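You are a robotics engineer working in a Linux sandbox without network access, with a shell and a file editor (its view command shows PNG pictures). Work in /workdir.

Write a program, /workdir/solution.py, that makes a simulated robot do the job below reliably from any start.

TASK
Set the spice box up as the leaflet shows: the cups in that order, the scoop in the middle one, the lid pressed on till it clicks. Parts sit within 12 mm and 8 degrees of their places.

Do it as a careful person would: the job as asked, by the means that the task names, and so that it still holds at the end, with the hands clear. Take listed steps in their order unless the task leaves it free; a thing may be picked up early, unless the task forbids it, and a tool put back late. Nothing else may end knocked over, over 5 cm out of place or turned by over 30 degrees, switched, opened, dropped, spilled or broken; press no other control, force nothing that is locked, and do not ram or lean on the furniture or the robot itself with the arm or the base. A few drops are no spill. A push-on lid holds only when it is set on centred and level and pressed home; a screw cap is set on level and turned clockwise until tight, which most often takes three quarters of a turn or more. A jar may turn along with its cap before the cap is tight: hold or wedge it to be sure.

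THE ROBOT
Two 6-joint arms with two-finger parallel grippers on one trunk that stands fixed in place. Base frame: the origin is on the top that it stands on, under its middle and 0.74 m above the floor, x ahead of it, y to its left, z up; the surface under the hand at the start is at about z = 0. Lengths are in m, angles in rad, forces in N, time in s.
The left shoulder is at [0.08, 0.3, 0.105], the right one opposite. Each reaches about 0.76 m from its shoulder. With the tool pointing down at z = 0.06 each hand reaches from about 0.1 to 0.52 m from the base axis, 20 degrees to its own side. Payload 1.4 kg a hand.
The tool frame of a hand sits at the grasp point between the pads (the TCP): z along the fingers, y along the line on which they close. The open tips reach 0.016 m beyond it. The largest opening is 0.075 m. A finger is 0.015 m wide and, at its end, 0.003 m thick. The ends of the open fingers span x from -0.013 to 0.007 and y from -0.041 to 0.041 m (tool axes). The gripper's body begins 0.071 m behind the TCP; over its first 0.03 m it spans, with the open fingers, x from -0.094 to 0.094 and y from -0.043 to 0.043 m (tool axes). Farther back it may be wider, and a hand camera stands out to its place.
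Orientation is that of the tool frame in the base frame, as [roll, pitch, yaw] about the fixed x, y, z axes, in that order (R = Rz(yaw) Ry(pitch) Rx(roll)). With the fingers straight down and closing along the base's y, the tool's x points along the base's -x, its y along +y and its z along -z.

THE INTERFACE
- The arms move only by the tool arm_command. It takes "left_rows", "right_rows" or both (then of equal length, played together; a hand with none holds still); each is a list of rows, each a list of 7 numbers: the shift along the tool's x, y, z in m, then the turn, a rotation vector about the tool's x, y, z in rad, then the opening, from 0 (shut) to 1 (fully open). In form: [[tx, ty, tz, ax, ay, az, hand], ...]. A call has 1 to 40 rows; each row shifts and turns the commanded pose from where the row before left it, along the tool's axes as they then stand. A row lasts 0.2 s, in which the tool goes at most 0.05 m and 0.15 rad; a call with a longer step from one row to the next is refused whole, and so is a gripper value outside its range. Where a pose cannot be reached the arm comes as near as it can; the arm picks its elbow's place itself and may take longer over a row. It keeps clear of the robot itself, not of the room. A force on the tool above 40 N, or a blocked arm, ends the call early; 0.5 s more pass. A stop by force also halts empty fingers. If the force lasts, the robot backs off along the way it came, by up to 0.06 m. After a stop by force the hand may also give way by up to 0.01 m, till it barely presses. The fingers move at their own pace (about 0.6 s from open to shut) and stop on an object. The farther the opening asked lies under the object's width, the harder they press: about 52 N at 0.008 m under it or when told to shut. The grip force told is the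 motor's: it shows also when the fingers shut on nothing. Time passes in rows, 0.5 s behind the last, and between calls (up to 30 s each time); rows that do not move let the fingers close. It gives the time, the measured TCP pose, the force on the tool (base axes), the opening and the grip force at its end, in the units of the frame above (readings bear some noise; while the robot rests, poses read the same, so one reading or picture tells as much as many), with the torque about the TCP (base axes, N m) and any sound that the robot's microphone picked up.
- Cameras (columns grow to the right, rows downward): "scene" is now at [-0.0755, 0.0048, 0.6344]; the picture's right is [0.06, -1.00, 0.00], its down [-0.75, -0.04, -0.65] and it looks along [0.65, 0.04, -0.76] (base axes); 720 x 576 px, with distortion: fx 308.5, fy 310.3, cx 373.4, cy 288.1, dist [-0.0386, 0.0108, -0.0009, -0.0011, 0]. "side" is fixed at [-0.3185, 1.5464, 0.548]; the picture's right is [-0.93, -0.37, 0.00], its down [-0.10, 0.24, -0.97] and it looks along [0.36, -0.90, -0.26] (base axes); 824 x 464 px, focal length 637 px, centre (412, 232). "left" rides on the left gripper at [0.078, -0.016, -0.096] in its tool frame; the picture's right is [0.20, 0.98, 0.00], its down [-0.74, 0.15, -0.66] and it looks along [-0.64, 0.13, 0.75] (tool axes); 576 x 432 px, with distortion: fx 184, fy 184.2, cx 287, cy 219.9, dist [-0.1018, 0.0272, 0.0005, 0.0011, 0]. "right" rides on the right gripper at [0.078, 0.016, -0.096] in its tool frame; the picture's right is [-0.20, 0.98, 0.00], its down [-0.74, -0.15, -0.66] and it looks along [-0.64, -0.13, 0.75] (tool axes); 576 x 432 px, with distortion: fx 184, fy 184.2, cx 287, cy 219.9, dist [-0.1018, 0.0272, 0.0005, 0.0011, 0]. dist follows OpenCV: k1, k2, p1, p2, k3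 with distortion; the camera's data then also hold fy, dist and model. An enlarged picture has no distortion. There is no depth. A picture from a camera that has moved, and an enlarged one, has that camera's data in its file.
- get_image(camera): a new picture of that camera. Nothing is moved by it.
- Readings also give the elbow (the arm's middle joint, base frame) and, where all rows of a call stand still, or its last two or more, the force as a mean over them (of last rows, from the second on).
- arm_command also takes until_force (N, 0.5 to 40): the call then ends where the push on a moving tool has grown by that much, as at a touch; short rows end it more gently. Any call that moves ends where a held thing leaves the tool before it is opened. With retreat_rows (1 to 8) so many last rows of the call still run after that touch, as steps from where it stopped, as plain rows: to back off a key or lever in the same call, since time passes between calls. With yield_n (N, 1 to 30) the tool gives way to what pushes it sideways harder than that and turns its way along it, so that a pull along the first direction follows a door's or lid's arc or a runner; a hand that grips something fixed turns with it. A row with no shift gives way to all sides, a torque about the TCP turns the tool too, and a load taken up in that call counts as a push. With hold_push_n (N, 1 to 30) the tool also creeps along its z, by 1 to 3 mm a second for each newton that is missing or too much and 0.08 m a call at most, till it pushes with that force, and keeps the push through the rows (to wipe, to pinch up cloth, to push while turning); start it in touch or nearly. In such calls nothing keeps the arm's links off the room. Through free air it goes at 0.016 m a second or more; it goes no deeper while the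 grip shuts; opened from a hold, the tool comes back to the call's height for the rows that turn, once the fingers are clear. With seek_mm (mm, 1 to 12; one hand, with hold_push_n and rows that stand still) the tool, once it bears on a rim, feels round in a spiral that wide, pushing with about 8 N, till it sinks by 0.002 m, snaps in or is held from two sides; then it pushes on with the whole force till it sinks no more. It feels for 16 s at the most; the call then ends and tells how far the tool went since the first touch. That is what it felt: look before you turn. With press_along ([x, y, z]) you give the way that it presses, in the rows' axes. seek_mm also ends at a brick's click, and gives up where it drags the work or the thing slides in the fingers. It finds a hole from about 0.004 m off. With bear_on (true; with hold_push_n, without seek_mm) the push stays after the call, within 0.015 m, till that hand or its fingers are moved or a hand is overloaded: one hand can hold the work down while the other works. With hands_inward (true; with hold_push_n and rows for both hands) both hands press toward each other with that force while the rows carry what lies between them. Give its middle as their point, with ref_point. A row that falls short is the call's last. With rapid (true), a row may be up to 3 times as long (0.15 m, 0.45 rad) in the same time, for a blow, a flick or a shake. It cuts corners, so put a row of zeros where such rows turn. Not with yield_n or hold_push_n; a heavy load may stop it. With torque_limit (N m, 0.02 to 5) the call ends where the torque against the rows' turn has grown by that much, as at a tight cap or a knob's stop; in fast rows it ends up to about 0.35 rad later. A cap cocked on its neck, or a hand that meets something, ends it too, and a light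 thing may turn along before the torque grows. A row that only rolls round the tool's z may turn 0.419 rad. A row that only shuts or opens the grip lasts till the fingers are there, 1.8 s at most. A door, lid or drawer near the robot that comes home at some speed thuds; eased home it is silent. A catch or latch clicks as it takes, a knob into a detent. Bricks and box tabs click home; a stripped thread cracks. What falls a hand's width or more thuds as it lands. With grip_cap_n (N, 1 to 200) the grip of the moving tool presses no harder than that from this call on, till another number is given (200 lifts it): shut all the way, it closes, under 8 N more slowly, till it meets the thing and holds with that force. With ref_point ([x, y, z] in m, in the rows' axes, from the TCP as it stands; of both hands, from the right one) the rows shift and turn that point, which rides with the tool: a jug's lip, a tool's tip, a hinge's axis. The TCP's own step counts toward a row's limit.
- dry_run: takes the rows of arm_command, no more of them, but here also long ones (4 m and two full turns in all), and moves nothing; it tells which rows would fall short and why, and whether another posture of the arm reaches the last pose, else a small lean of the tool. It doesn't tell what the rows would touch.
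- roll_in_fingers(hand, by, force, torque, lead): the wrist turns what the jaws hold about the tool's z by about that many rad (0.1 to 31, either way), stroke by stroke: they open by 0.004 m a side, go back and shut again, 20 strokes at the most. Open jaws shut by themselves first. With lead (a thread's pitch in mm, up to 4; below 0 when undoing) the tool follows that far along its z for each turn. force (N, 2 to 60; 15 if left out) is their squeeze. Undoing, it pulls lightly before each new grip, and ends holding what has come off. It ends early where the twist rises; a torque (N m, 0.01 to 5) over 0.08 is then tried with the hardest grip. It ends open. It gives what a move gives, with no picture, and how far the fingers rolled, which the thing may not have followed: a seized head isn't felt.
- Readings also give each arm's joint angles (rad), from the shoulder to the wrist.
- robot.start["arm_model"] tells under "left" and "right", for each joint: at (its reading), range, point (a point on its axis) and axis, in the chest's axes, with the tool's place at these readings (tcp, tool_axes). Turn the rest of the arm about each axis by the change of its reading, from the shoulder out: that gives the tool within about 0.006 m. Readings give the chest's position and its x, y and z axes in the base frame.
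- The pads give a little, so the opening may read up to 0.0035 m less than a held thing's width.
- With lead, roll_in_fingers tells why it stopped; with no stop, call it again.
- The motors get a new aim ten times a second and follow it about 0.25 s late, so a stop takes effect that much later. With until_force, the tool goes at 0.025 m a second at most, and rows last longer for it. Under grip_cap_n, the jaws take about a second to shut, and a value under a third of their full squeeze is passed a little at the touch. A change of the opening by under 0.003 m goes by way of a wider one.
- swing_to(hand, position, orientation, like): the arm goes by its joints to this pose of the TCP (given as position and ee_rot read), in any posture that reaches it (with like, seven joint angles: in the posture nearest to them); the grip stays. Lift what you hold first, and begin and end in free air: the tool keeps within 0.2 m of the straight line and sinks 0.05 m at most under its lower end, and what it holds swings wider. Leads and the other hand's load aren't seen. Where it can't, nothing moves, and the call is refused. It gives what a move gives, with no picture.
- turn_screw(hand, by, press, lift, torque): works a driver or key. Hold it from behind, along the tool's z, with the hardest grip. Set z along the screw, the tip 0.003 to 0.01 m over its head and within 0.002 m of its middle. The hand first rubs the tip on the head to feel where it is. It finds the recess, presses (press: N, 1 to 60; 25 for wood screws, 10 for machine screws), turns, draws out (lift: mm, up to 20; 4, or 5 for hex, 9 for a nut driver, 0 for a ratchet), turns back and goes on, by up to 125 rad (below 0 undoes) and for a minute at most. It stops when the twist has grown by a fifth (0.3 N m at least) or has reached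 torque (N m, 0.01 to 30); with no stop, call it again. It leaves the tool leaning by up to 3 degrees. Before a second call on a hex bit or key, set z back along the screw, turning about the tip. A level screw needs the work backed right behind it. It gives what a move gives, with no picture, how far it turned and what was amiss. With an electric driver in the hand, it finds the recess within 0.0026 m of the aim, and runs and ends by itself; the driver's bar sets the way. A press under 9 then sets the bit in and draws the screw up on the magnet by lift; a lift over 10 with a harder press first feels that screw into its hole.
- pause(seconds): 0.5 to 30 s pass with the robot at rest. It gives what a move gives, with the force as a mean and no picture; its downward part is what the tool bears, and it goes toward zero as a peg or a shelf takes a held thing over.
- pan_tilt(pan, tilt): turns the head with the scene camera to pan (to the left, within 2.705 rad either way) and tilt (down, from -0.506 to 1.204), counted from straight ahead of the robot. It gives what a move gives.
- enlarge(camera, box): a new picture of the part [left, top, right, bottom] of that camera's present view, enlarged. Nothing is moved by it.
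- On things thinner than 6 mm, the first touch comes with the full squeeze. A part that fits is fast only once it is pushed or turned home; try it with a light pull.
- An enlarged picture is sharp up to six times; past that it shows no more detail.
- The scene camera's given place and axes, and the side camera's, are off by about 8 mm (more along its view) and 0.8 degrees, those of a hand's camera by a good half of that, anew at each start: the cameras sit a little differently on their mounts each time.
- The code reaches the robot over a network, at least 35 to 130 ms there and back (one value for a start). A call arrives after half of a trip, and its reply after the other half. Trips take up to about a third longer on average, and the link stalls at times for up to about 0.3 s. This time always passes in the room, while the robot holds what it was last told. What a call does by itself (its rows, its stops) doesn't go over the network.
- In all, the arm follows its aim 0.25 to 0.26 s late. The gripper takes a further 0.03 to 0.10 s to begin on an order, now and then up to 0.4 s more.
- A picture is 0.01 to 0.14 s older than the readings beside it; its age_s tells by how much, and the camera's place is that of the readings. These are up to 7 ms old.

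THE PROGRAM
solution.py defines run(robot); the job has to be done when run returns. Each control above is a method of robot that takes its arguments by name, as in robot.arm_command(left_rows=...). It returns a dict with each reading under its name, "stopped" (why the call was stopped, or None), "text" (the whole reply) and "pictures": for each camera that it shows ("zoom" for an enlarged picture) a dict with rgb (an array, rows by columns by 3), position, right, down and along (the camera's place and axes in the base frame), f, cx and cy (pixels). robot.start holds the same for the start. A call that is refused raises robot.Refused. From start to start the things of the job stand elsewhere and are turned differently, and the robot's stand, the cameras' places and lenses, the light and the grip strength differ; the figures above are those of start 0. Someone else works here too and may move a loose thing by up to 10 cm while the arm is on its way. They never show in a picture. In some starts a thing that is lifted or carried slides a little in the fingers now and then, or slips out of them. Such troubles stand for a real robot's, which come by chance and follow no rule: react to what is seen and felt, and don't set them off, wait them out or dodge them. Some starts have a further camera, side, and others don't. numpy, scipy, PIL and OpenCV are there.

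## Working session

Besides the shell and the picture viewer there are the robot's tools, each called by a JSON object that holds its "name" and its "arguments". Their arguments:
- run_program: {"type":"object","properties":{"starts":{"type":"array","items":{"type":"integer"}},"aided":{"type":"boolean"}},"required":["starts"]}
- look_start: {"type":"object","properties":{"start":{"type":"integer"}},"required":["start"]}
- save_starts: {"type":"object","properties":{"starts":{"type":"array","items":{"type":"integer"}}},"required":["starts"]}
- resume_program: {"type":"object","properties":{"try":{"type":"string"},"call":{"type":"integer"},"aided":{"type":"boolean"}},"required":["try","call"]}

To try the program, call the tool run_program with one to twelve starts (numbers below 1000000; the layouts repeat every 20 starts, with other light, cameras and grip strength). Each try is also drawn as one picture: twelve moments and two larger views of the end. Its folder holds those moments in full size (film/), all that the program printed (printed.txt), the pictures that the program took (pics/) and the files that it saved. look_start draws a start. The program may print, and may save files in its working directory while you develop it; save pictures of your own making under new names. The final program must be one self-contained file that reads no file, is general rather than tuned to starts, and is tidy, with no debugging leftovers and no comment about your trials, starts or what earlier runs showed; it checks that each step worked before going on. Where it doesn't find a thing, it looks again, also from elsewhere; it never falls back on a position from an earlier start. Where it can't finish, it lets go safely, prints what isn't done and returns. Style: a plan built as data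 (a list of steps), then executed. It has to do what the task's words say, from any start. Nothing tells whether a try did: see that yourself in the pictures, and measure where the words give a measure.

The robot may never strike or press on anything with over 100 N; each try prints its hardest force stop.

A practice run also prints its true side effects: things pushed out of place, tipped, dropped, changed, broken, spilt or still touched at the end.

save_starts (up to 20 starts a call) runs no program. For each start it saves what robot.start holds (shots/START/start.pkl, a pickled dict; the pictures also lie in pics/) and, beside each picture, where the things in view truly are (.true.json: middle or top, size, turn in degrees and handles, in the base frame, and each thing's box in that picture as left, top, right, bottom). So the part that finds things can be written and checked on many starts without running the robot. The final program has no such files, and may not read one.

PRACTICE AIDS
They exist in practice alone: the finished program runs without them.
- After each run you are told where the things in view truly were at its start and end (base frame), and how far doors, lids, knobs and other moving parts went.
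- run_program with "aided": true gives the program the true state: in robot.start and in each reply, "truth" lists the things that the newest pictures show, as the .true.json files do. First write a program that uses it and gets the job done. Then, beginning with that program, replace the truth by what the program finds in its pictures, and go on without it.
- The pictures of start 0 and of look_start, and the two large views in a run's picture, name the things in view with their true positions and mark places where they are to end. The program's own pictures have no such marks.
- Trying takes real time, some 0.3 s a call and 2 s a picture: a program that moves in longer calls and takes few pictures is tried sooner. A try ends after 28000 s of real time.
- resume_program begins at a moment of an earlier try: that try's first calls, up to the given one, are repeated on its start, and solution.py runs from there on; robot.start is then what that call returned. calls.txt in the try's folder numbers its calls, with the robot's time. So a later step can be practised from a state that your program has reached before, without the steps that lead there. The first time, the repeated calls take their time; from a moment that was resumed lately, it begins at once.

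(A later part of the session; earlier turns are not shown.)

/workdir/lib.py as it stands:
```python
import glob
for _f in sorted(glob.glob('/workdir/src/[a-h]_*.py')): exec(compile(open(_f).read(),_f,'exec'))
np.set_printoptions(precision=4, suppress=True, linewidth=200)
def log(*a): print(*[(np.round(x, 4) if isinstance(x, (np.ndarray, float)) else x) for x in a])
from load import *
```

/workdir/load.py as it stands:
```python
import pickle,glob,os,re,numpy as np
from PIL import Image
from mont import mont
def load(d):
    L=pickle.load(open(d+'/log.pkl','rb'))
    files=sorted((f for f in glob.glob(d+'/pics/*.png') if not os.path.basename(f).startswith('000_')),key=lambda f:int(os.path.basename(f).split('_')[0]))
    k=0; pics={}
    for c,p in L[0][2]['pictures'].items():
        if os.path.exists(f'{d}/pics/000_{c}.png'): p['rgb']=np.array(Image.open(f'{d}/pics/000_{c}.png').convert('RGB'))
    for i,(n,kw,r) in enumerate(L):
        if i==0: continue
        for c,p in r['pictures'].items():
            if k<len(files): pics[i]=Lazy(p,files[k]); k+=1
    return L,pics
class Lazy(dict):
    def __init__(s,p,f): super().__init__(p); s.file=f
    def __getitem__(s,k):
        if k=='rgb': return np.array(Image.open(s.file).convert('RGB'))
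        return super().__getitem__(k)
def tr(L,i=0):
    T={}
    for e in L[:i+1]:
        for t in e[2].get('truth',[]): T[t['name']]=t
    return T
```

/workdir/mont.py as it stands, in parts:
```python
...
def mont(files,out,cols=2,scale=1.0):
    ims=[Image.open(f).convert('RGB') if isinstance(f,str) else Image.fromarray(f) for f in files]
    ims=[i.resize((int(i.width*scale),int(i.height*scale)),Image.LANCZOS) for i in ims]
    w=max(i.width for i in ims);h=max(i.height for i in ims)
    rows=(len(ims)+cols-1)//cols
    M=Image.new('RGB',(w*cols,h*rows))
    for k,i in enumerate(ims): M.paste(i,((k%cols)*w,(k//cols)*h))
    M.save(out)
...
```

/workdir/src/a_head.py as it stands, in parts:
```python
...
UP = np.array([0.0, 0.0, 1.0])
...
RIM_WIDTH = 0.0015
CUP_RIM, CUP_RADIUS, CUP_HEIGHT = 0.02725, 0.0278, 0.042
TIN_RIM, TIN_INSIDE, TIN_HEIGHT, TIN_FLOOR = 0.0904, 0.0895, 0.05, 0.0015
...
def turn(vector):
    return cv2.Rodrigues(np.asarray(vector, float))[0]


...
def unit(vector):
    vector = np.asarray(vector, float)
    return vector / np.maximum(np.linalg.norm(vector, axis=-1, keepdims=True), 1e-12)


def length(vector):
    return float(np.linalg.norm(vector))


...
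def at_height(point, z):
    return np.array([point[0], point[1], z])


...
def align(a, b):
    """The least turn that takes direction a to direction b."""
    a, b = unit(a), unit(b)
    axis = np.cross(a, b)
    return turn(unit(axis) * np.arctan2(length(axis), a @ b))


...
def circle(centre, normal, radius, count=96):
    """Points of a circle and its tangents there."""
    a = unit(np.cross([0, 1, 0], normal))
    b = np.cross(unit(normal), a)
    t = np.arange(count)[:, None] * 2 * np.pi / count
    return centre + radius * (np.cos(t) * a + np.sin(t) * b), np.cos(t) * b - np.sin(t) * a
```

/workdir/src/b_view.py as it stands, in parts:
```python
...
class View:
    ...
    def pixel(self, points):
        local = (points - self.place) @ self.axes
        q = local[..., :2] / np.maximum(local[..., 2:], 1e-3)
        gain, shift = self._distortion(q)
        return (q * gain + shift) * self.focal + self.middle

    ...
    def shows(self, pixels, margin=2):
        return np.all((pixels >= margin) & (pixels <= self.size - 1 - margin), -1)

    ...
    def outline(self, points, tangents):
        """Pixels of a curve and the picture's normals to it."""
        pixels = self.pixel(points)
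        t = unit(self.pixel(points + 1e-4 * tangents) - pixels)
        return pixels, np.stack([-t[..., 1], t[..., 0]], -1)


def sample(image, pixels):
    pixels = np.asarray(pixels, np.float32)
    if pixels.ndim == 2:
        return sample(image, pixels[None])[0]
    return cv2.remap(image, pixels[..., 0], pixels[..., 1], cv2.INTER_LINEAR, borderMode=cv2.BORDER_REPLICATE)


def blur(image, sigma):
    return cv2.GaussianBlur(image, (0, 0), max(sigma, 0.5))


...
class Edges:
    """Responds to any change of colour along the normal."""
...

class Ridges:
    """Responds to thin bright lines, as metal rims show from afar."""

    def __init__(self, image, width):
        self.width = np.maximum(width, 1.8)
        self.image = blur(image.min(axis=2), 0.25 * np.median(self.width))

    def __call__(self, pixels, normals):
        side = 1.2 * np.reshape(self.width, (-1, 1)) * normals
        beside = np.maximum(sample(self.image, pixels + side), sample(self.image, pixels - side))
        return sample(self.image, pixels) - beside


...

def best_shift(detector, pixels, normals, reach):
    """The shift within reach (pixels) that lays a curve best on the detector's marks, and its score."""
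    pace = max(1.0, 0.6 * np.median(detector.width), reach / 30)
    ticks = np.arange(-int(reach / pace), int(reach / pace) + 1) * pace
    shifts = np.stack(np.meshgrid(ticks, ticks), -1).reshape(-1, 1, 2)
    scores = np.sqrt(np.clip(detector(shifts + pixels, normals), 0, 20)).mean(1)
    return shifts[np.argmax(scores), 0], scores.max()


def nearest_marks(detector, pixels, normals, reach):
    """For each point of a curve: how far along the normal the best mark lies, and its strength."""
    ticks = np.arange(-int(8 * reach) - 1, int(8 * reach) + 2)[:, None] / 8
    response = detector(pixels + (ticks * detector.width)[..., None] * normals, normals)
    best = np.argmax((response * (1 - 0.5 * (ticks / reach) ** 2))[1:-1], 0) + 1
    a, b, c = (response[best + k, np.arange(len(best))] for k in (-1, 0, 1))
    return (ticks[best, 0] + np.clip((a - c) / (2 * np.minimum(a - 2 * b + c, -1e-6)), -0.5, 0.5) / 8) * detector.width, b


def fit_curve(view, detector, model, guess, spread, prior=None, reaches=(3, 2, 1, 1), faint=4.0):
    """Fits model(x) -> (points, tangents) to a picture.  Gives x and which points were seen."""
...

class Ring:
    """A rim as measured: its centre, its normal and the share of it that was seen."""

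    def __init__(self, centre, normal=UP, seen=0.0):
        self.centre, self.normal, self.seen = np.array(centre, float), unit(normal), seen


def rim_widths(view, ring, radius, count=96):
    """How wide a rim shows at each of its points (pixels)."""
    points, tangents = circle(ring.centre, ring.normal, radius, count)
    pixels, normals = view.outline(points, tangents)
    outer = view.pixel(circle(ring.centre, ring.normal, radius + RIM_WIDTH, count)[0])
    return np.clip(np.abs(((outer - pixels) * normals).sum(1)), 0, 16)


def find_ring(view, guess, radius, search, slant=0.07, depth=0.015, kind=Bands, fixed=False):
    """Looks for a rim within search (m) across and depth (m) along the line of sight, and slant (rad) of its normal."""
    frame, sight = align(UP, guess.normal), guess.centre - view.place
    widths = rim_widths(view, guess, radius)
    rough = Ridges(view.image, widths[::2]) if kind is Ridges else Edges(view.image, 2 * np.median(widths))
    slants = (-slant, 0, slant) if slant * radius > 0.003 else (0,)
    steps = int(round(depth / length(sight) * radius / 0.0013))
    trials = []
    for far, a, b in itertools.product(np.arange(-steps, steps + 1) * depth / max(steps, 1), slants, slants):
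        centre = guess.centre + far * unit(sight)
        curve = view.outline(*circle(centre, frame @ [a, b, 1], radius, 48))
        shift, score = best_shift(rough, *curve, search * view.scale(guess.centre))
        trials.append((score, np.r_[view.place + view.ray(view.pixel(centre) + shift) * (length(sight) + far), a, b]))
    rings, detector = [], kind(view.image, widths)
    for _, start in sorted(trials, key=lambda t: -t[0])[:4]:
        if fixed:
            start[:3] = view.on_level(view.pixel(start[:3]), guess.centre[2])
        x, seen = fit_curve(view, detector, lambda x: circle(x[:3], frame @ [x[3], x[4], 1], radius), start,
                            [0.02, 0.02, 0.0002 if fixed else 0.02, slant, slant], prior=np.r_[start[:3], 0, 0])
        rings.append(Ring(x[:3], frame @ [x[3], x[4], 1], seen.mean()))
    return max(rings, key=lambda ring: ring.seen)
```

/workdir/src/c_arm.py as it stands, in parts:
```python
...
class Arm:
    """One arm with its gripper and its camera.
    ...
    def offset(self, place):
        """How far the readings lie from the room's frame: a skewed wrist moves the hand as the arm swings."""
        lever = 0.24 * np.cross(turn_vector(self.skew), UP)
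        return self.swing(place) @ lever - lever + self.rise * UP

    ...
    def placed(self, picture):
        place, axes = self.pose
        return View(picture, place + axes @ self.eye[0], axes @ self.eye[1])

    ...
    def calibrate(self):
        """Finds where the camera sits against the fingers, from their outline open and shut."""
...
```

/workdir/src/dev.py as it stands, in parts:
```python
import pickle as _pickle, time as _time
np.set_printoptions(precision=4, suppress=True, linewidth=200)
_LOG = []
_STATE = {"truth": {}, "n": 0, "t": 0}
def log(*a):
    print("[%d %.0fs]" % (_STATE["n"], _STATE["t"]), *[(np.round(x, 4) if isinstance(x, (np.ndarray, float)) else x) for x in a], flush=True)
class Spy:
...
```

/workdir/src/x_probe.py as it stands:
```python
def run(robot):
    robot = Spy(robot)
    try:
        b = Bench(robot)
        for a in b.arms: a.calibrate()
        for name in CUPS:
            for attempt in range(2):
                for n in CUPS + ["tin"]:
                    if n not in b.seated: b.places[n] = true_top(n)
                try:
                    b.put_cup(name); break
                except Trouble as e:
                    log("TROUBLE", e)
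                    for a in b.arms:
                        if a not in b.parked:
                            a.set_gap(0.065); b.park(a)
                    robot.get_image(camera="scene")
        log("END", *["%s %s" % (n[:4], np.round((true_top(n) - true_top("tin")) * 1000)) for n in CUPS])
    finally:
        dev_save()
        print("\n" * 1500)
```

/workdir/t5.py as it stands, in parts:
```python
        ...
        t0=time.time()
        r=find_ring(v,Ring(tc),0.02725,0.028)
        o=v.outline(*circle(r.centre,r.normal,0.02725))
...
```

{"name": "run_program", "arguments": {"starts": [0,6,7], "aided": true}}

```text
start 0: the program crashed; ended at 27 s after 22 calls; force stops 0; side effects: cup turmeric is still touched; picture: runs/010_start0/film.png
truly, at the start (base frame, m): round spice tin middle [0.354, -0.034, 0.025], turned -4.0 degrees; turmeric cup middle [0.578, 0.2, 0.021], turned -34.0 degrees; red chilli cup middle [0.416, 0.182, 0.025], turned 29.0 degrees; coconut cup middle [0.307, 0.278, 0.025], turned -102.0 degrees; mustard seed cup middle [0.283, 0.173, 0.025], turned 108.0 degrees; pink salt cup middle [0.43, 0.407, 0.021], turned -5.0 degrees; cardamom cup middle [0.176, 0.184, 0.021], turned 138.0 degrees; cumin cup middle [0.393, 0.281, 0.025], turned 33.0 degrees; spice scoop middle [0.221, -0.277, 0.008], turned 94.0 degrees; spice tin lid middle [0.378, -0.29, 0.023], turned -89.0 degrees; teal tray middle [0.361, -0.32, 0.006], turned -89.0 degrees; blue tray middle [0.369, 0.235, 0.006], turned -90.0 degrees; leaflet middle [0.64, -0.116, 0.133], turned -90.0 degrees; tea masala tin middle [0.429, 0.342, -0.281], turned -96.0 degrees; sev box middle [0.326, 0.342, -0.293], turned -87.0 degrees; pickle jar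 middle [0.429, 0.438, -0.28], turned -82.0 degrees
truly, at the end (base frame, m): round spice tin middle [0.354, -0.034, 0.025], turned -4.0 degrees; turmeric cup middle [0.348, -0.031, 0.087], turned -54.0 degrees; red chilli cup middle [0.416, 0.182, 0.025], turned 29.0 degrees; coconut cup middle [0.307, 0.278, 0.025], turned -102.0 degrees; mustard seed cup middle [0.283, 0.173, 0.025], turned 108.0 degrees; pink salt cup middle [0.43, 0.407, 0.021], turned -5.0 degrees; cardamom cup middle [0.176, 0.184, 0.021], turned 138.0 degrees; cumin cup middle [0.393, 0.281, 0.025], turned 33.0 degrees; spice scoop middle [0.221, -0.277, 0.008], turned 94.0 degrees; spice tin lid middle [0.378, -0.29, 0.023], turned -89.0 degrees; blue tray middle [0.369, 0.235, 0.006], turned -90.0 degrees; leaflet middle [0.64, -0.116, 0.133], turned -90.0 degrees; teal tray middle [0.361, -0.32, 0.006], turned -89.0 degrees; folded yellow t-shirt middle [0.183, -0.759, 0.03], turned -89.0 degrees; folded yellow t-shirt middle [0.187, -0.755, 0.01], turned -91.0 degrees; brown carton middle [0.379, 0.06, -0.318], turned -90.0 degrees
18 2.6715] [ 0.0057 -0.0193]


















































































































































































































































































































































































































































































































































































































































































































































































































































































































































































































































































































































































































































































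










































































































































































































































































Traceback (most recent call last):
  File "solution.py", line 882, in run
    b.put_cup(name); break
    ~~~~~~~~~^^^^^^
  File "solution.py", line 834, in put_cup
    self.seat_cup(name, end, self.take_cup(name, start))
    ~~~~~~~~~~~~~^^^^^^^^^^^^^^^^^^^^^^^^^^^^^^^^^^^^^^^
  File "solution.py", line 799, in seat_cup
    log("  seat", name, "foot z %.1f" % (foot[2] * 1000), "miss", miss[:2] * 1000, "lean", np.degrees((arm.pose[1] @ held.normal)[:2]), "seen %.2f %.2f" % (tin.seen, held.seen), arm.force)
                                                                                                                                                                                  ^^^^^^^^^
AttributeError: 'Arm' object has no attribute 'force'

start 6: the program crashed; ended at 180 s after 86 calls; force stops 0; side effects: cup mustard seed is still touched; picture: runs/010_start6/film.png
truly, at the start (base frame, m): round spice tin middle [0.379, -0.055, 0.025], turned -176.0 degrees; turmeric cup middle [0.61, 0.298, 0.021], turned 131.0 degrees; red chilli cup middle [0.422, 0.442, 0.021], turned -61.0 degrees; coconut cup middle [0.364, 0.19, 0.025], turned 12.0 degrees; mustard seed cup middle [0.203, 0.216, 0.021], turned -179.0 degrees; pink salt cup middle [0.462, 0.144, 0.025], turned 177.0 degrees; cardamom cup middle [0.194, 0.094, 0.021], turned -71.0 degrees; cumin cup middle [0.373, 0.302, 0.025], turned 26.0 degrees; spice scoop middle [0.154, -0.162, 0.006], turned 82.0 degrees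; spice tin lid middle [0.411, -0.363, 0.023], turned 165.0 degrees; blue tray middle [0.369, 0.235, 0.006], turned -90.0 degrees; teal tray middle [0.378, -0.339, 0.006], turned -84.0 degrees; leaflet middle [0.639, 0.007, 0.133], turned -91.0 degrees; tea masala tin middle [0.429, 0.342, -0.281], turned -96.0 degrees
truly, at the end (base frame, m): round spice tin middle [0.379, -0.055, 0.025], turned -176.0 degrees; turmeric cup middle [0.61, 0.298, 0.021], turned 131.0 degrees; red chilli cup middle [0.438, -0.056, 0.025], turned -101.0 degrees; coconut cup middle [0.402, -0.107, 0.025], turned -48.0 degrees; mustard seed cup middle [0.345, -0.107, 0.102], turned -180.0 degrees; pink salt cup middle [0.462, 0.144, 0.025], turned 177.0 degrees; cardamom cup middle [0.194, 0.094, 0.021], turned -71.0 degrees; cumin cup middle [0.373, 0.302, 0.025], turned 26.0 degrees; spice scoop middle [0.154, -0.162, 0.006], turned 82.0 degrees; spice tin lid middle [0.411, -0.363, 0.023], turned 165.0 degrees; teal tray middle [0.378, -0.339, 0.006], turned -84.0 degrees; leaflet middle [0.639, 0.007, 0.133], turned -91.0 degrees; blue tray middle [0.369, 0.235, 0.006], turned -90.0 degrees
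 -10.8328] [ 1.8607 -2.6074]





























































































































































































































































































































































































































































































































































































































































































































































































































































































































































































































































































































































































































































































































































































































































































































































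Traceback (most recent call last):
  File "solution.py", line 882, in run
    b.put_cup(name); break
    ~~~~~~~~~^^^^^^
  File "solution.py", line 834, in put_cup
    self.seat_cup(name, end, self.take_cup(name, start))
    ~~~~~~~~~~~~~^^^^^^^^^^^^^^^^^^^^^^^^^^^^^^^^^^^^^^^
  File "solution.py", line 799, in seat_cup
    log("  seat", name, "foot z %.1f" % (foot[2] * 1000), "miss", miss[:2] * 1000, "lean", np.degrees((arm.pose[1] @ held.normal)[:2]), "seen %.2f %.2f" % (tin.seen, held.seen), arm.force)
                                                                                                                                                                                  ^^^^^^^^^
AttributeError: 'Arm' object has no attribute 'force'

start 7: the program crashed; ended at 26 s after 20 calls; force stops 0; side effects: cup turmeric is still touched; picture: runs/010_start7/film.png
truly, at the start (base frame, m): round spice tin middle [0.367, 0.073, 0.025], turned -95.0 degrees; turmeric cup middle [0.197, 0.176, 0.021], turned 115.0 degrees; red chilli cup middle [0.44, 0.27, 0.025], turned -176.0 degrees; coconut cup middle [0.162, 0.003, 0.021], turned -47.0 degrees; mustard seed cup middle [0.286, 0.379, 0.025], turned -90.0 degrees; pink salt cup middle [0.153, 0.344, 0.021], turned 13.0 degrees; cardamom cup middle [0.547, 0.335, 0.021], turned 153.0 degrees; cumin cup middle [0.37, 0.438, 0.025], turned 15.0 degrees; spice scoop middle [0.29, -0.321, 0.018], turned 93.0 degrees; spice tin lid middle [0.34, -0.159, 0.023], turned -94.0 degrees; blue tray middle [0.369, 0.335, 0.006], turned -90.0 degrees; teal tray middle [0.369, -0.19, 0.006], turned -91.0 degrees; leaflet middle [0.633, 0.064, 0.133], turned -91.0 degrees; blue basket middle [0.414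, -0.688, 0.018], turned 0.0 degrees; folded yellow t-shirt middle [0.187, -0.655, 0.01], turned -91.0 degrees; folded yellow t-shirt middle [0.183, -0.659, 0.03], turned -89.0 degrees
truly, at the end (base frame, m): round spice tin middle [0.367, 0.073, 0.025], turned -95.0 degrees; turmeric cup middle [0.364, 0.072, 0.092], turned 95.0 degrees; red chilli cup middle [0.44, 0.27, 0.025], turned -176.0 degrees; coconut cup middle [0.162, 0.003, 0.021], turned -47.0 degrees; mustard seed cup middle [0.286, 0.379, 0.025], turned -90.0 degrees; pink salt cup middle [0.153, 0.344, 0.021], turned 13.0 degrees; cardamom cup middle [0.547, 0.335, 0.021], turned 153.0 degrees; cumin cup middle [0.37, 0.438, 0.025], turned 15.0 degrees; spice scoop middle [0.29, -0.321, 0.018], turned 93.0 degrees; spice tin lid middle [0.34, -0.159, 0.023], turned -94.0 degrees; leaflet middle [0.633, 0.064, 0.133], turned -91.0 degrees; teal tray middle [0.369, -0.19, 0.006], turned -91.0 degrees; blue tray middle [0.369, 0.335, 0.006], turned -90.0 degrees
5 -2.5022] [ 0.0649 -0.1694]






































































































































































































































































































































































































































































































































































































































































































































































































































































































































































































































































































































































































































































































































































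






















































































































































































Traceback (most recent call last):
  File "solution.py", line 882, in run
    b.put_cup(name); break
    ~~~~~~~~~^^^^^^
  File "solution.py", line 834, in put_cup
    self.seat_cup(name, end, self.take_cup(name, start))
    ~~~~~~~~~~~~~^^^^^^^^^^^^^^^^^^^^^^^^^^^^^^^^^^^^^^^
  File "solution.py", line 799, in seat_cup
    log("  seat", name, "foot z %.1f" % (foot[2] * 1000), "miss", miss[:2] * 1000, "lean", np.degrees((arm.pose[1] @ held.normal)[:2]), "seen %.2f %.2f" % (tin.seen, held.seen), arm.force)
                                                                                                                                                                                  ^^^^^^^^^
AttributeError: 'Arm' object has no attribute 'force'
```

```bash
cd /workdir && python3 - <<'E'
s=open('/workdir/src/dev.py').read()
s=s.replace("for x in a], flush=True)","for x in a], flush=True, file=_OUT)").replace("_LOG = []\n","_LOG = []\n_OUT = open('log.txt', 'w')\n").replace("precision=4","precision=2").replace("np.round(x, 4)","np.round(x, 3)")
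open('/workdir/src/dev.py','w').write(s)
s=open('/workdir/src/x_probe.py').read()
s=s.replace('''        print("\\n" * 1500)\n''','')
open('/workdir/src/x_probe.py','w').write(s)
s=open('/workdir/src/f_work.py').read()
s=s.replace("(tin.seen, held.seen), arm.force)","(tin.seen, held.seen), arm.reading[arm.side + '_ft_force'])")
open('/workdir/src/f_work.py','w').write(s)
E
grep -v '^$' runs/010_start6/printed.txt | head -40 | cut -c1-200; grep -v '^$' runs/010_start0/printed.txt | head -9 | cut -c1-200
```

```text
[4 2s] calibrate left [ -5.2415   0.9252   1.8013  -3.1176 -15.9695 -11.5613] 0.9904
[8 5s] calibrate right [ -2.9146  -1.9504  -1.0939  -0.1012 -19.7461   1.0773] 0.9904
[8 5s] PUT turmeric left cost 0.5 tilt 30 slide 0 yaw 0 -> -50
[11 14s]   sight turmeric 0.4479 [25.3574  0.195  -2.3009] [-8.2536  3.2216]
[11 14s] TROUBLE the hand's camera does not find the turmeric where it was
[14 22s] PUT turmeric left cost 0.5 tilt 30 slide 0 yaw 0 -> -50
[16 31s]   sight turmeric 0.3854 [29.7569 -1.7037  1.2828] [-4.1892  2.3817]
[16 31s] TROUBLE the hand's camera does not find the turmeric where it was
[19 39s] PUT chilli left cost 0.4 tilt 25 slide 0 yaw 20 -> -20
[21 45s]   sight chilli 0.3021 [ 50.7471 -15.0759   1.4888] [-4.8416 -4.9413]
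[21 45s] TROUBLE the hand's camera does not find the chilli where it was
[24 51s] PUT chilli left cost 0.4 tilt 25 slide 0 yaw 20 -> -20
[26 57s]   sight chilli 1.0 [ 7.9759  9.4166 12.6253] [-5.7603 -0.219 ]
[26 57s]   sight chilli 1.0 [ 1.1443  2.7443 11.5658] [-0.004   0.0068]
[33 63s]   gripped chilli 0.0545 depth 10.6852 [ -3.5415   0.3142 -10.1517] skew [ 0.9778  6.7284 -0.0284]
[36 70s]   sight tin 0.5417 [  7.0621   0.6876 -42.5275] [0.5935 0.2813]
[36 70s]   sight tin 0.25 [ 8.5974 15.2848 20.9826] [ 4.8015 -1.5697]
[36 70s] TROUBLE the hand's camera does not find the tin where it was
[40 85s] PUT coconut left cost 1.4 tilt 30 slide 4 yaw -20 -> -80
[42 92s]   sight coconut 0.8854 [1.6229 0.6409 4.6334] [-0.3127 -0.5003]
[42 92s]   sight coconut 0.8854 [0.4615 0.3655 4.6145] [ 0.0018 -0.007 ]
[47 97s]   gripped coconut 0.0552 depth 11.9783 [ -6.3036   0.3893 -10.1861] skew [ 1.0253  6.3619 -0.0219]
[50 102s]   sight tin 0.2604 [ 17.4314   6.4267 -22.7935] [ 1.6813 -7.5801]
[50 102s] TROUBLE the hand's camera does not find the tin where it was
[54 116s] PUT coconut left cost 1.6 tilt 30 slide 4 yaw -80 -> -80
[57 129s]   sight coconut 0.8438 [6.3922 0.101  2.009 ] [-0.5461  0.6788]
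[57 129s]   sight coconut 0.8438 [6.9285 3.7331 1.9259] [-0.1556 -0.0787]
[65 136s]   gripped coconut 0.0552 depth 14.6167 [ -8.1639  -0.2526 -12.1557] skew [ 1.1669  6.9157 -0.0183]
[68 139s]   sight tin 0.1771 [ 17.1562  16.7315 -18.6009] [-3.6822 -1.213 ]
[68 139s] TROUBLE the hand's camera does not find the tin where it was
[73 153s] PUT mustard right cost 3.3 tilt 35 slide 4 yaw 40 -> 40
[76 168s]   sight mustard 0.8542 [ 15.4385 -15.98     4.865 ] [0.1411 2.5551]
[76 168s]   sight mustard 0.9375 [ 6.4005 -4.146   4.4146] [1.0358 0.3369]
[83 174s]   gripped mustard 0.0555 depth 12.8613 [ -7.3782  -0.7027 -10.5356] skew [-0.1449 -2.9034  0.0168]
[86 180s]   sight tin 0.4271 [-0.35   -7.1769 -3.0512] [-2.2219  2.4018]
[86 180s]   sight tin 0.3854 [-14.2366  -6.3974 -10.8328] [ 1.8607 -2.6074]
Traceback (most recent call last):
[4 3s] calibrate left [ 6.6651 -2.7641  0.2165  0.2232 -6.8291  0.6026] 0.9519
[8 5s] calibrate right [  0.237   -1.6324  -3.1801   0.5415 -14.7823   1.9198] 0.9808
[8 5s] PUT turmeric left cost 0.3 tilt 30 slide 0 yaw -30 -> -50
[11 15s]   sight turmeric 0.9896 [ 3.0924 -3.6984  5.96  ] [-1.5455  0.6297]
[11 15s]   sight turmeric 0.9896 [ 1.6669 -1.6883  5.6511] [-0.0017 -0.0024]
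[19 22s]   gripped turmeric 0.0548 depth 12.1419 [ -5.6309   0.2696 -10.7733] skew [ 0.4565  2.6187 -0.0011]
[22 27s]   sight tin 0.6979 [1.7544 1.4456 2.6347] [ 0.0834 -0.0456]
[22 27s]   sight tin 0.7083 [1.8038 1.0618 2.6715] [ 0.0057 -0.0193]
Traceback (most recent call last):
```

```bash
cd /workdir && python3 - <<'E'
from lib import *
L,p=load('runs/010_start6')
mont([p[k]['rgb'] for k in (11,21,36,50,68,86)],'pics/m.png',3,0.9)
for k in (11,21,36,50): print(L[k][1])
E
```

```text
{'camera': 'left', 'box': [213, 63, 374, 184]}
{'camera': 'left', 'box': [212, 73, 371, 192]}
{'camera': 'left', 'box': [0, 0, 576, 432]}
{'camera': 'left', 'box': [0, 0, 576, 432]}
```

View /workdir/pics/m.png

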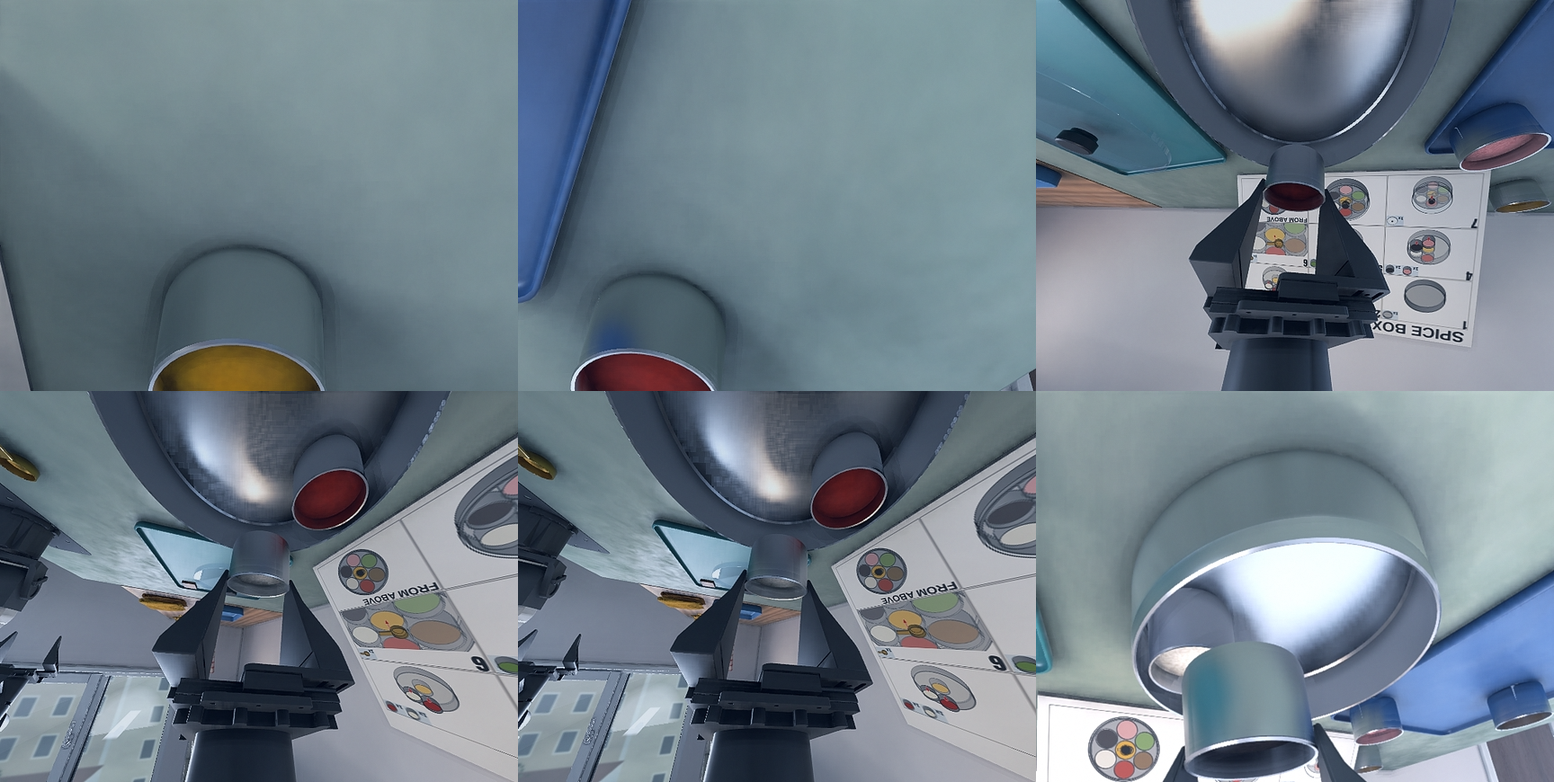

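```bash
cd /workdir && cat >> lib.py <<'E'
class Fake:
    def __init__(s,L,p): s.start=L[0][2]; s.L=L; s.p=p; s.i=0
    def __getattr__(s,n):
        def f(**k):
            s.i+=1; r=dict(s.L[s.i][2]); assert s.L[s.i][0]==n,(s.i,n,s.L[s.i][0])
            if s.i in s.p: r['pictures']={c:s.p[s.i] for c in r['pictures']}
            return r
        return f
def arms_of(L,p):
    f=Fake(L,p); A={s:Arm(f,s) for s in ('left','right')}
    for a in A.values(): a.calibrate()
    return A
def at_call(A,L,k):
    a=A[L[k][1]['camera']]; a.reading=[e[2] for e in L[:k] if 'left_ee_rot' in e[2]][-1]; return a
def draw(v,curves,scale=1,col=(255,0,255)):
    im=cv2.resize(v.image.astype(np.uint8),None,fx=scale,fy=scale,interpolation=cv2.INTER_CUBIC)
    for c in curves:
        for q in v.pixel(c): cv2.circle(im,tuple(int(x) for x in np.clip((q+.5)*scale,-99,9999)),1,col,-1)
    return im
E
python3 - <<'E'
from lib import *
L,p=load('runs/010_start6'); A=arms_of(L,p)
a=at_call(A,L,86); a.skew=turn(np.radians([-0.14,-2.9,0])); v=a.placed(p[86])
c=at_height(tr(L,86)['round spice tin']['centre'],0.05); c=c+a.offset(c)+0.0044*UP
print(rim_widths(v,Ring(c),TIN_RIM)[::8])
ims=[]
for kind in (Bands,Ridges):
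    r=find_ring(v,Ring(c),TIN_RIM,0.03,0.09,0.02,kind); print(r.seen,(r.centre-c)*1000,np.degrees(r.normal[:2]))
    ims.append(draw(v,[circle(r.centre,r.normal,TIN_RIM)[0]],2)[200:800,150:950])
mont(ims,'pics/m.png',2,1)
E
```

```text
calibrate left [ -5.2415   0.9252   1.8013  -3.1176 -15.9695 -11.5613] 0.9904
calibrate right [ -2.9146  -1.9504  -1.0939  -0.1012 -19.7461   1.0773] 0.9904
[0.7591 0.6314 0.6716 0.9188 1.6588 3.7032 4.8679 4.2444 3.8783 3.6363 2.3049 1.1821]
0.4270833333333333 [ 0.0166 -6.4123 -3.2475] [-2.3546  2.0862]
0.5729166666666666 [  1.8318  -1.2118 -12.1219] [0.8106 0.7624]
```

View /workdir/pics/m.png

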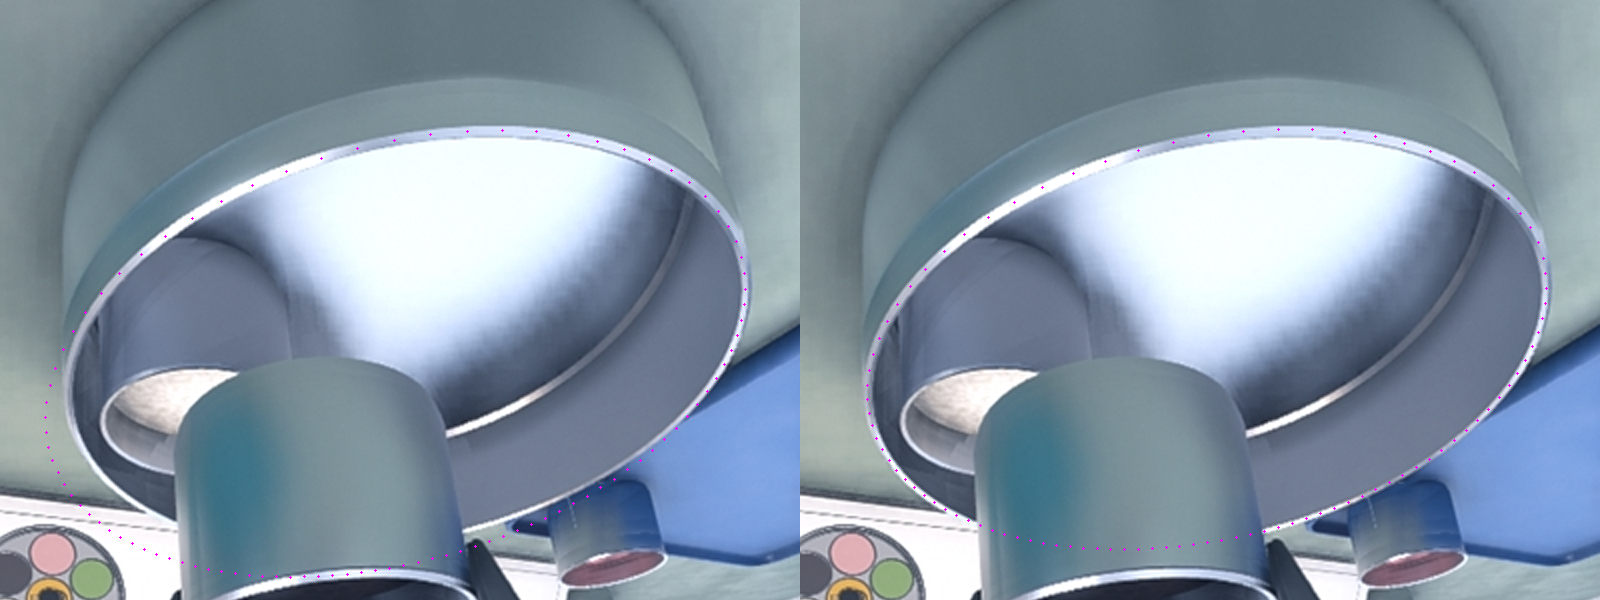

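```bash
cd /workdir && python3 - <<'E'
s=open('/workdir/src/b_view.py').read()
a=s.index('class Ridges:'); b=s.index('def best_shift')
s=s[:a]+'''class Rims:
    """Responds to a mirroring rim: a thin bright line from afar, the innermost band of any shade from close by."""

    def __init__(self, image, width):
        self.wide = width > 2.6
        self.width = np.maximum(width, 1.8)
        self.edges = Edges(image, 0.5 * self.width)
        self.whiteness = blur(image.min(axis=2), 0.5)

    def __call__(self, pixels, normals):
        side = 0.5 * self.width[:, None] * normals
        outer, middle, inner, within = (self.edges(pixels + k * side, normals) for k in (1, 0, -1, -3))
        left, line, right = (sample(self.whiteness, pixels + k * side) for k in (2.4, 0, -2.4))
        return np.where(self.wide, 1.5 * (np.sqrt(outer * inner) - middle) - within, line - np.maximum(left, right))


'''+s[b:]
a=s.index('class Ring:')
s=s[:a]+'''class Ring:
    """A rim as measured: its centre, its normal and the share of it that was seen."""

    def __init__(self, centre, normal=UP, seen=0.0):
        self.centre, self.normal, self.seen = np.array(centre, float), unit(normal), seen


def ticks(reach, pace):
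    count = int(reach / pace + 0.5)
    return np.arange(-count, count + 1) * reach / max(count, 1)


def peaks(points, scores, apart, count):
    """The indices of the best points that lie apart from each other."""
    chosen, scores = [], np.array(scores, float)
    while len(chosen) < count and np.isfinite(scores.max()):
        chosen.append(int(np.argmax(scores)))
        scores[np.linalg.norm(points - points[chosen[-1]], axis=1) < apart] = -np.inf
    return chosen


def find_ring(view, guess, radius, search, depth, slant, cups=(), trust=0.02):
    """Looks for a rim within search (m) across, depth (m) along its axis and slant (rad) of the guess.

    The rims of cups, given by their offsets, are fitted along with it.  With a
    small trust (m) the rim stays near the guessed depth unless the picture says otherwise.
    """
    rims = [(np.zeros(3), radius, 96)] + [(offset, CUP_RIM, 48) for offset in cups]
    points, tangents = (np.vstack(part) for part in zip(*(circle(c, UP, r, n) for c, r, n in rims)))
    frame = align(UP, guess.normal)

    def model(x, every=1):
        axes = frame @ turn(x[3:])
        return guess.centre + frame @ x[:3] + points[::every] @ axes.T, tangents[::every] @ axes.T

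    curve, along = model(np.zeros(6))
    pixels, normals = view.outline(curve, along)
    beside = view.pixel(curve + RIM_WIDTH * np.cross(along, guess.normal))
    widths = np.clip(np.abs(((beside - pixels) * normals).sum(1)), 0, 16)
    pace = 0.0025 if search > 0.015 else 0.0015
    rough = Edges(view.image, np.clip(1.2 * np.median(widths) * pace / RIM_WIDTH, 3, 16))
    sight = frame.T @ (guess.centre - view.place)
    steps = ticks(depth, 0.6 * pace * abs(sight[2]) / radius)
    shifts = np.array([[x, y, 0] + far * sight / sight[2] for far in steps
                       for x in ticks(search, pace) for y in ticks(search, pace)])
    seeds, scores = [], []
    for a, b in itertools.product(ticks(slant, 1.5 * pace / radius), repeat=2):
        trial = view.pixel(model(np.array([0, 0, 0, a, b, 0]), 2)[0] + (shifts @ frame.T)[:, None])
        scores.append((np.sqrt(np.minimum(rough(trial, normals[::2]), 20)) * view.shows(trial)).mean(1))
        seeds.append(np.hstack([shifts, np.tile([a, b, 0], (len(shifts), 1))]))
    seeds, detector, fits = np.vstack(seeds), Rims(view.image, widths), []
    for index in peaks(seeds * [1, 1, 1, radius, radius, 0], np.hstack(scores), 2 * pace, 6 if search > 0.015 else 3):
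        spread = [0.02, 0.02, trust, slant, slant, 0.05 if len(cups) else 1e-6]
        fits.append(fit_curve(view, detector, model, seeds[index], spread, np.zeros(6), (4, 3, 2, 1, 1)))
    x, seen = max(fits, key=lambda fit: fit[1].sum())
    ring = Ring(guess.centre + frame @ x[:3], frame @ turn(x[3:]) @ UP, seen.sum() / 96)
    ring.spin = turn(x[5] * UP)
    return ring
'''
s=s.replace("    ticks = np.arange(-int(reach / pace), int(reach / pace) + 1) * pace\n    shifts = np.stack(np.meshgrid(ticks, ticks), -1)","    shifts = np.stack(np.meshgrid(ticks(reach, pace), ticks(reach, pace)), -1)")
s=s.replace('''    ticks = np.arange(-int(8 * reach) - 1, int(8 * reach) + 2)[:, None] / 8
    response = detector(pixels + (ticks * detector.width)[..., None] * normals, normals)
    best = np.argmax((response * (1 - 0.5 * (ticks / reach) ** 2))[1:-1], 0) + 1''','''    steps = ticks(reach + 0.125, 0.125)[:, None]
    response = detector(pixels + (steps * detector.width)[..., None] * normals, normals)
    best = np.argmax((response * (1 - 0.5 * (steps / reach) ** 2))[1:-1], 0) + 1''').replace("(ticks[best, 0] +","(steps[best, 0] +")
s=s.replace('''    return cv2.remap(image, pixels[..., 0]''','''    if len(pixels) > 20000:
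        return np.concatenate([sample(image, part) for part in np.array_split(pixels, 2)])
    return cv2.remap(image, pixels[..., 0]''')
open('/workdir/src/b_view.py','w').write(s)
E
python3 - <<'E'
from lib import *
import time
L,p=load('runs/010_start6'); A=arms_of(L,p)
ims=[]
for k,sk in ((86,[-0.14,-2.9,0]),(86,[0,0,0]),(36,[1,6.7,0]),(50,[1,6.4,0]),(68,[1,6.4,0])):
    a=at_call(A,L,k); a.skew=turn(np.radians(sk)); v=a.placed(p[k]); T=tr(L,k)
    c=at_height(T['round spice tin']['centre'],0.05); cups=[at_height(t['centre'],.044)-c for n,t in T.items() if n.endswith('cup') and length(t['centre']-c)<0.08 and t['centre'][2]<0.03]
    c=c+a.offset(c); t0=time.time()
    r=find_ring(v,Ring(c),TIN_RIM,0.025,0.015,0.03 if sk[1] else 0.1,cups); print(k,r.seen,(r.centre-c)*1000,np.degrees(r.normal[:2]),time.time()-t0)
    ims.append(draw(v,[circle(r.centre,r.normal,TIN_RIM)[0]],1))
mont(ims[1:],'pics/m.png',2,1)
E
sed -i 's/r=find_ring(v,Ring(tc),0.02725,0.028)/r=find_ring(v,Ring(tc),0.02725,0.03,0.015,0.1)/' t5.py; python3 t5.py | awk '{print substr($0,1,130)}' | sed -n '1,6p;41,60p'
```

```text
calibrate left [ -5.2415   0.9252   1.8013  -3.1176 -15.9695 -11.5613] 0.9904
calibrate right [ -2.9146  -1.9504  -1.0939  -0.1012 -19.7461   1.0773] 0.9904
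86 0.8958333333333334 [ 1.9069 -1.3174 -7.5657] [0.8602 0.8414] 1.1323041915893555
86 0.8958333333333334 [  0.614  -10.8389 -10.3307] [3.3885 2.294 ] 2.483628511428833
36 0.53125 [  6.9347   0.5639 -30.7782] [0.6436 0.2443] 0.41487550735473633
50 0.6875 [ 7.4207 -2.6463 19.7309] [-0.295  0.037] 0.6341524124145508
68 0.6979166666666666 [ 5.9528 -4.5583 19.933 ] [-0.164   0.1787] 0.6463656425476074
calibrate left [ 6.7007 -2.7905  0.2342  0.7532 -5.4256  0.9466] 0.9135
0 0.43 146.20785994654952
  6 0.99 in-hand [-3.2  0.2 43.7] n [1.3 0.3]                   58 0.92 in-hand [ -4.4   0.4 -17.5] n [-19.   0.]
  9 0.99 in-hand [-0.8 -1.3  4.8] n [-0.3 -0.2]                 60 0.91 in-hand [ -4.4   0.4 -17.5] n [-19.   0.]
 14 0.92 in-hand [ 1.5 -0.1  2.4] n [-0.3 -0.8]                 62 0.93 in-hand [ -4.4   0.4 -17.5] n [-19.   0.]
 16 0.91 in-hand [ 1.5 -0.1  1.7] n [-0.3 -0.8]                 64 0.91 in-hand [ -4.4   0.4 -17.5] n [-19.  -0.]
calibrate left [ -5.2667   0.9455   1.7694  -3.4546 -16.5062 -11.7674] 0.9808
6 0.43 139.83540548024584
  6 0.96 in-hand [-9.1 -9.7 44.3] n [5.7 1.4]                   57 0.83 in-hand [ -4.    0.2 -16.9] n [-19.5  -0.3]
  9 0.96 in-hand [ 4.4 -0.8  4.7] n [5.2 3. ]                   59 0.84 in-hand [ -4.    0.2 -17. ] n [-19.5  -0.3]
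 14 0.69 in-hand [4.5 0.1 0.2] n [3.9 0.3]                      61 0.88 in-hand [ -4.    0.2 -16.9] n [-19.5  -0.3]
 16 0.65 in-hand [4.5 0.1 0.1] n [3.7 0.3]                      63 0.82 in-hand [ -4.    0.2 -16.9] n [-19.5  -0.3]
 18 0.71 in-hand [4.5 0.1 0.2] n [3.7 0.3]                      68 1.00 in-hand [ 2.8  8.7 26.9] n [-18.7  -1.1]
 20 0.69 in-hand [4.5 0.1 0.2] n [3.6 0.2]                      71 0.88 in-hand [3.  3.  4.7] n [-18.5  -1. ]
 22 0.66 in-hand [4.5 0.1 0.1] n [3.2 0.2]                      75 0.91 in-hand [ -3.6   0.2 -14.1] n [-18.9  -0. ]
 24 0.71 in-hand [4.5 0.1 0.1] n [3.1 0.2]                      77 0.92 in-hand [ -3.6   0.2 -14.1] n [-19.   -0.1]
 26 0.67 in-hand [4.5 0.1 0.1] n [3.4 0.1]                      79 0.90 in-hand [ -3.6   0.2 -14.1] n [-19.   -0.1]
 28 0.70 in-hand [4.5 0.1 0.2] n [3.4 0.1]                      81 0.92 in-hand [ -3.6   0.2 -14.1] n [-19.   -0.1]
 35 0.97 in-hand [  8.7   0.2 -30.5] n [4.4 0.2]                83 0.93 in-hand [ -3.6   0.2 -14.1] n [-19.   -0.1]
 37 0.99 in-hand [  8.6   0.2 -30.4] n [4.5 0.2]                88 0.86 in-hand [ -6.1 -26.7  31.4] n [-15.    6.5]
 39 0.97 in-hand [  8.6   0.2 -30.4] n [4.5 0.2]                91 0.90 in-hand [ 1.  -0.4  5. ] n [-18.4   1.4]
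 41 0.98 in-hand [  8.6   0.2 -30.5] n [4.5 0.2]                95 0.89 in-hand [ -4.4   0.3 -12.7] n [-18.9   0.5]
 43 0.99 in-hand [  8.6   0.2 -30.5] n [4.5 0.2]                97 0.91 in-hand [ -4.2   0.2 -12.9] n [-19.    0.4]
 48 1.00 in-hand [ 1.1 -0.8 29.9] n [-13.4   0.6]               99 0.91 in-hand [ -4.1   0.2 -13. ] n [-19.    0.3]
 51 0.90 in-hand [1.4 0.3 1.3] n [-18.3  -0.1]                 101 0.91 in-hand [ -4.1   0.2 -13. ] n [-19.    0.3]
 55 0.86 in-hand [ -4.1   0.2 -16.8] n [-19.4  -0.3]           103 0.86 in-hand [ -4.4   0.3 -12.7] n [-18.9   0.5]
```

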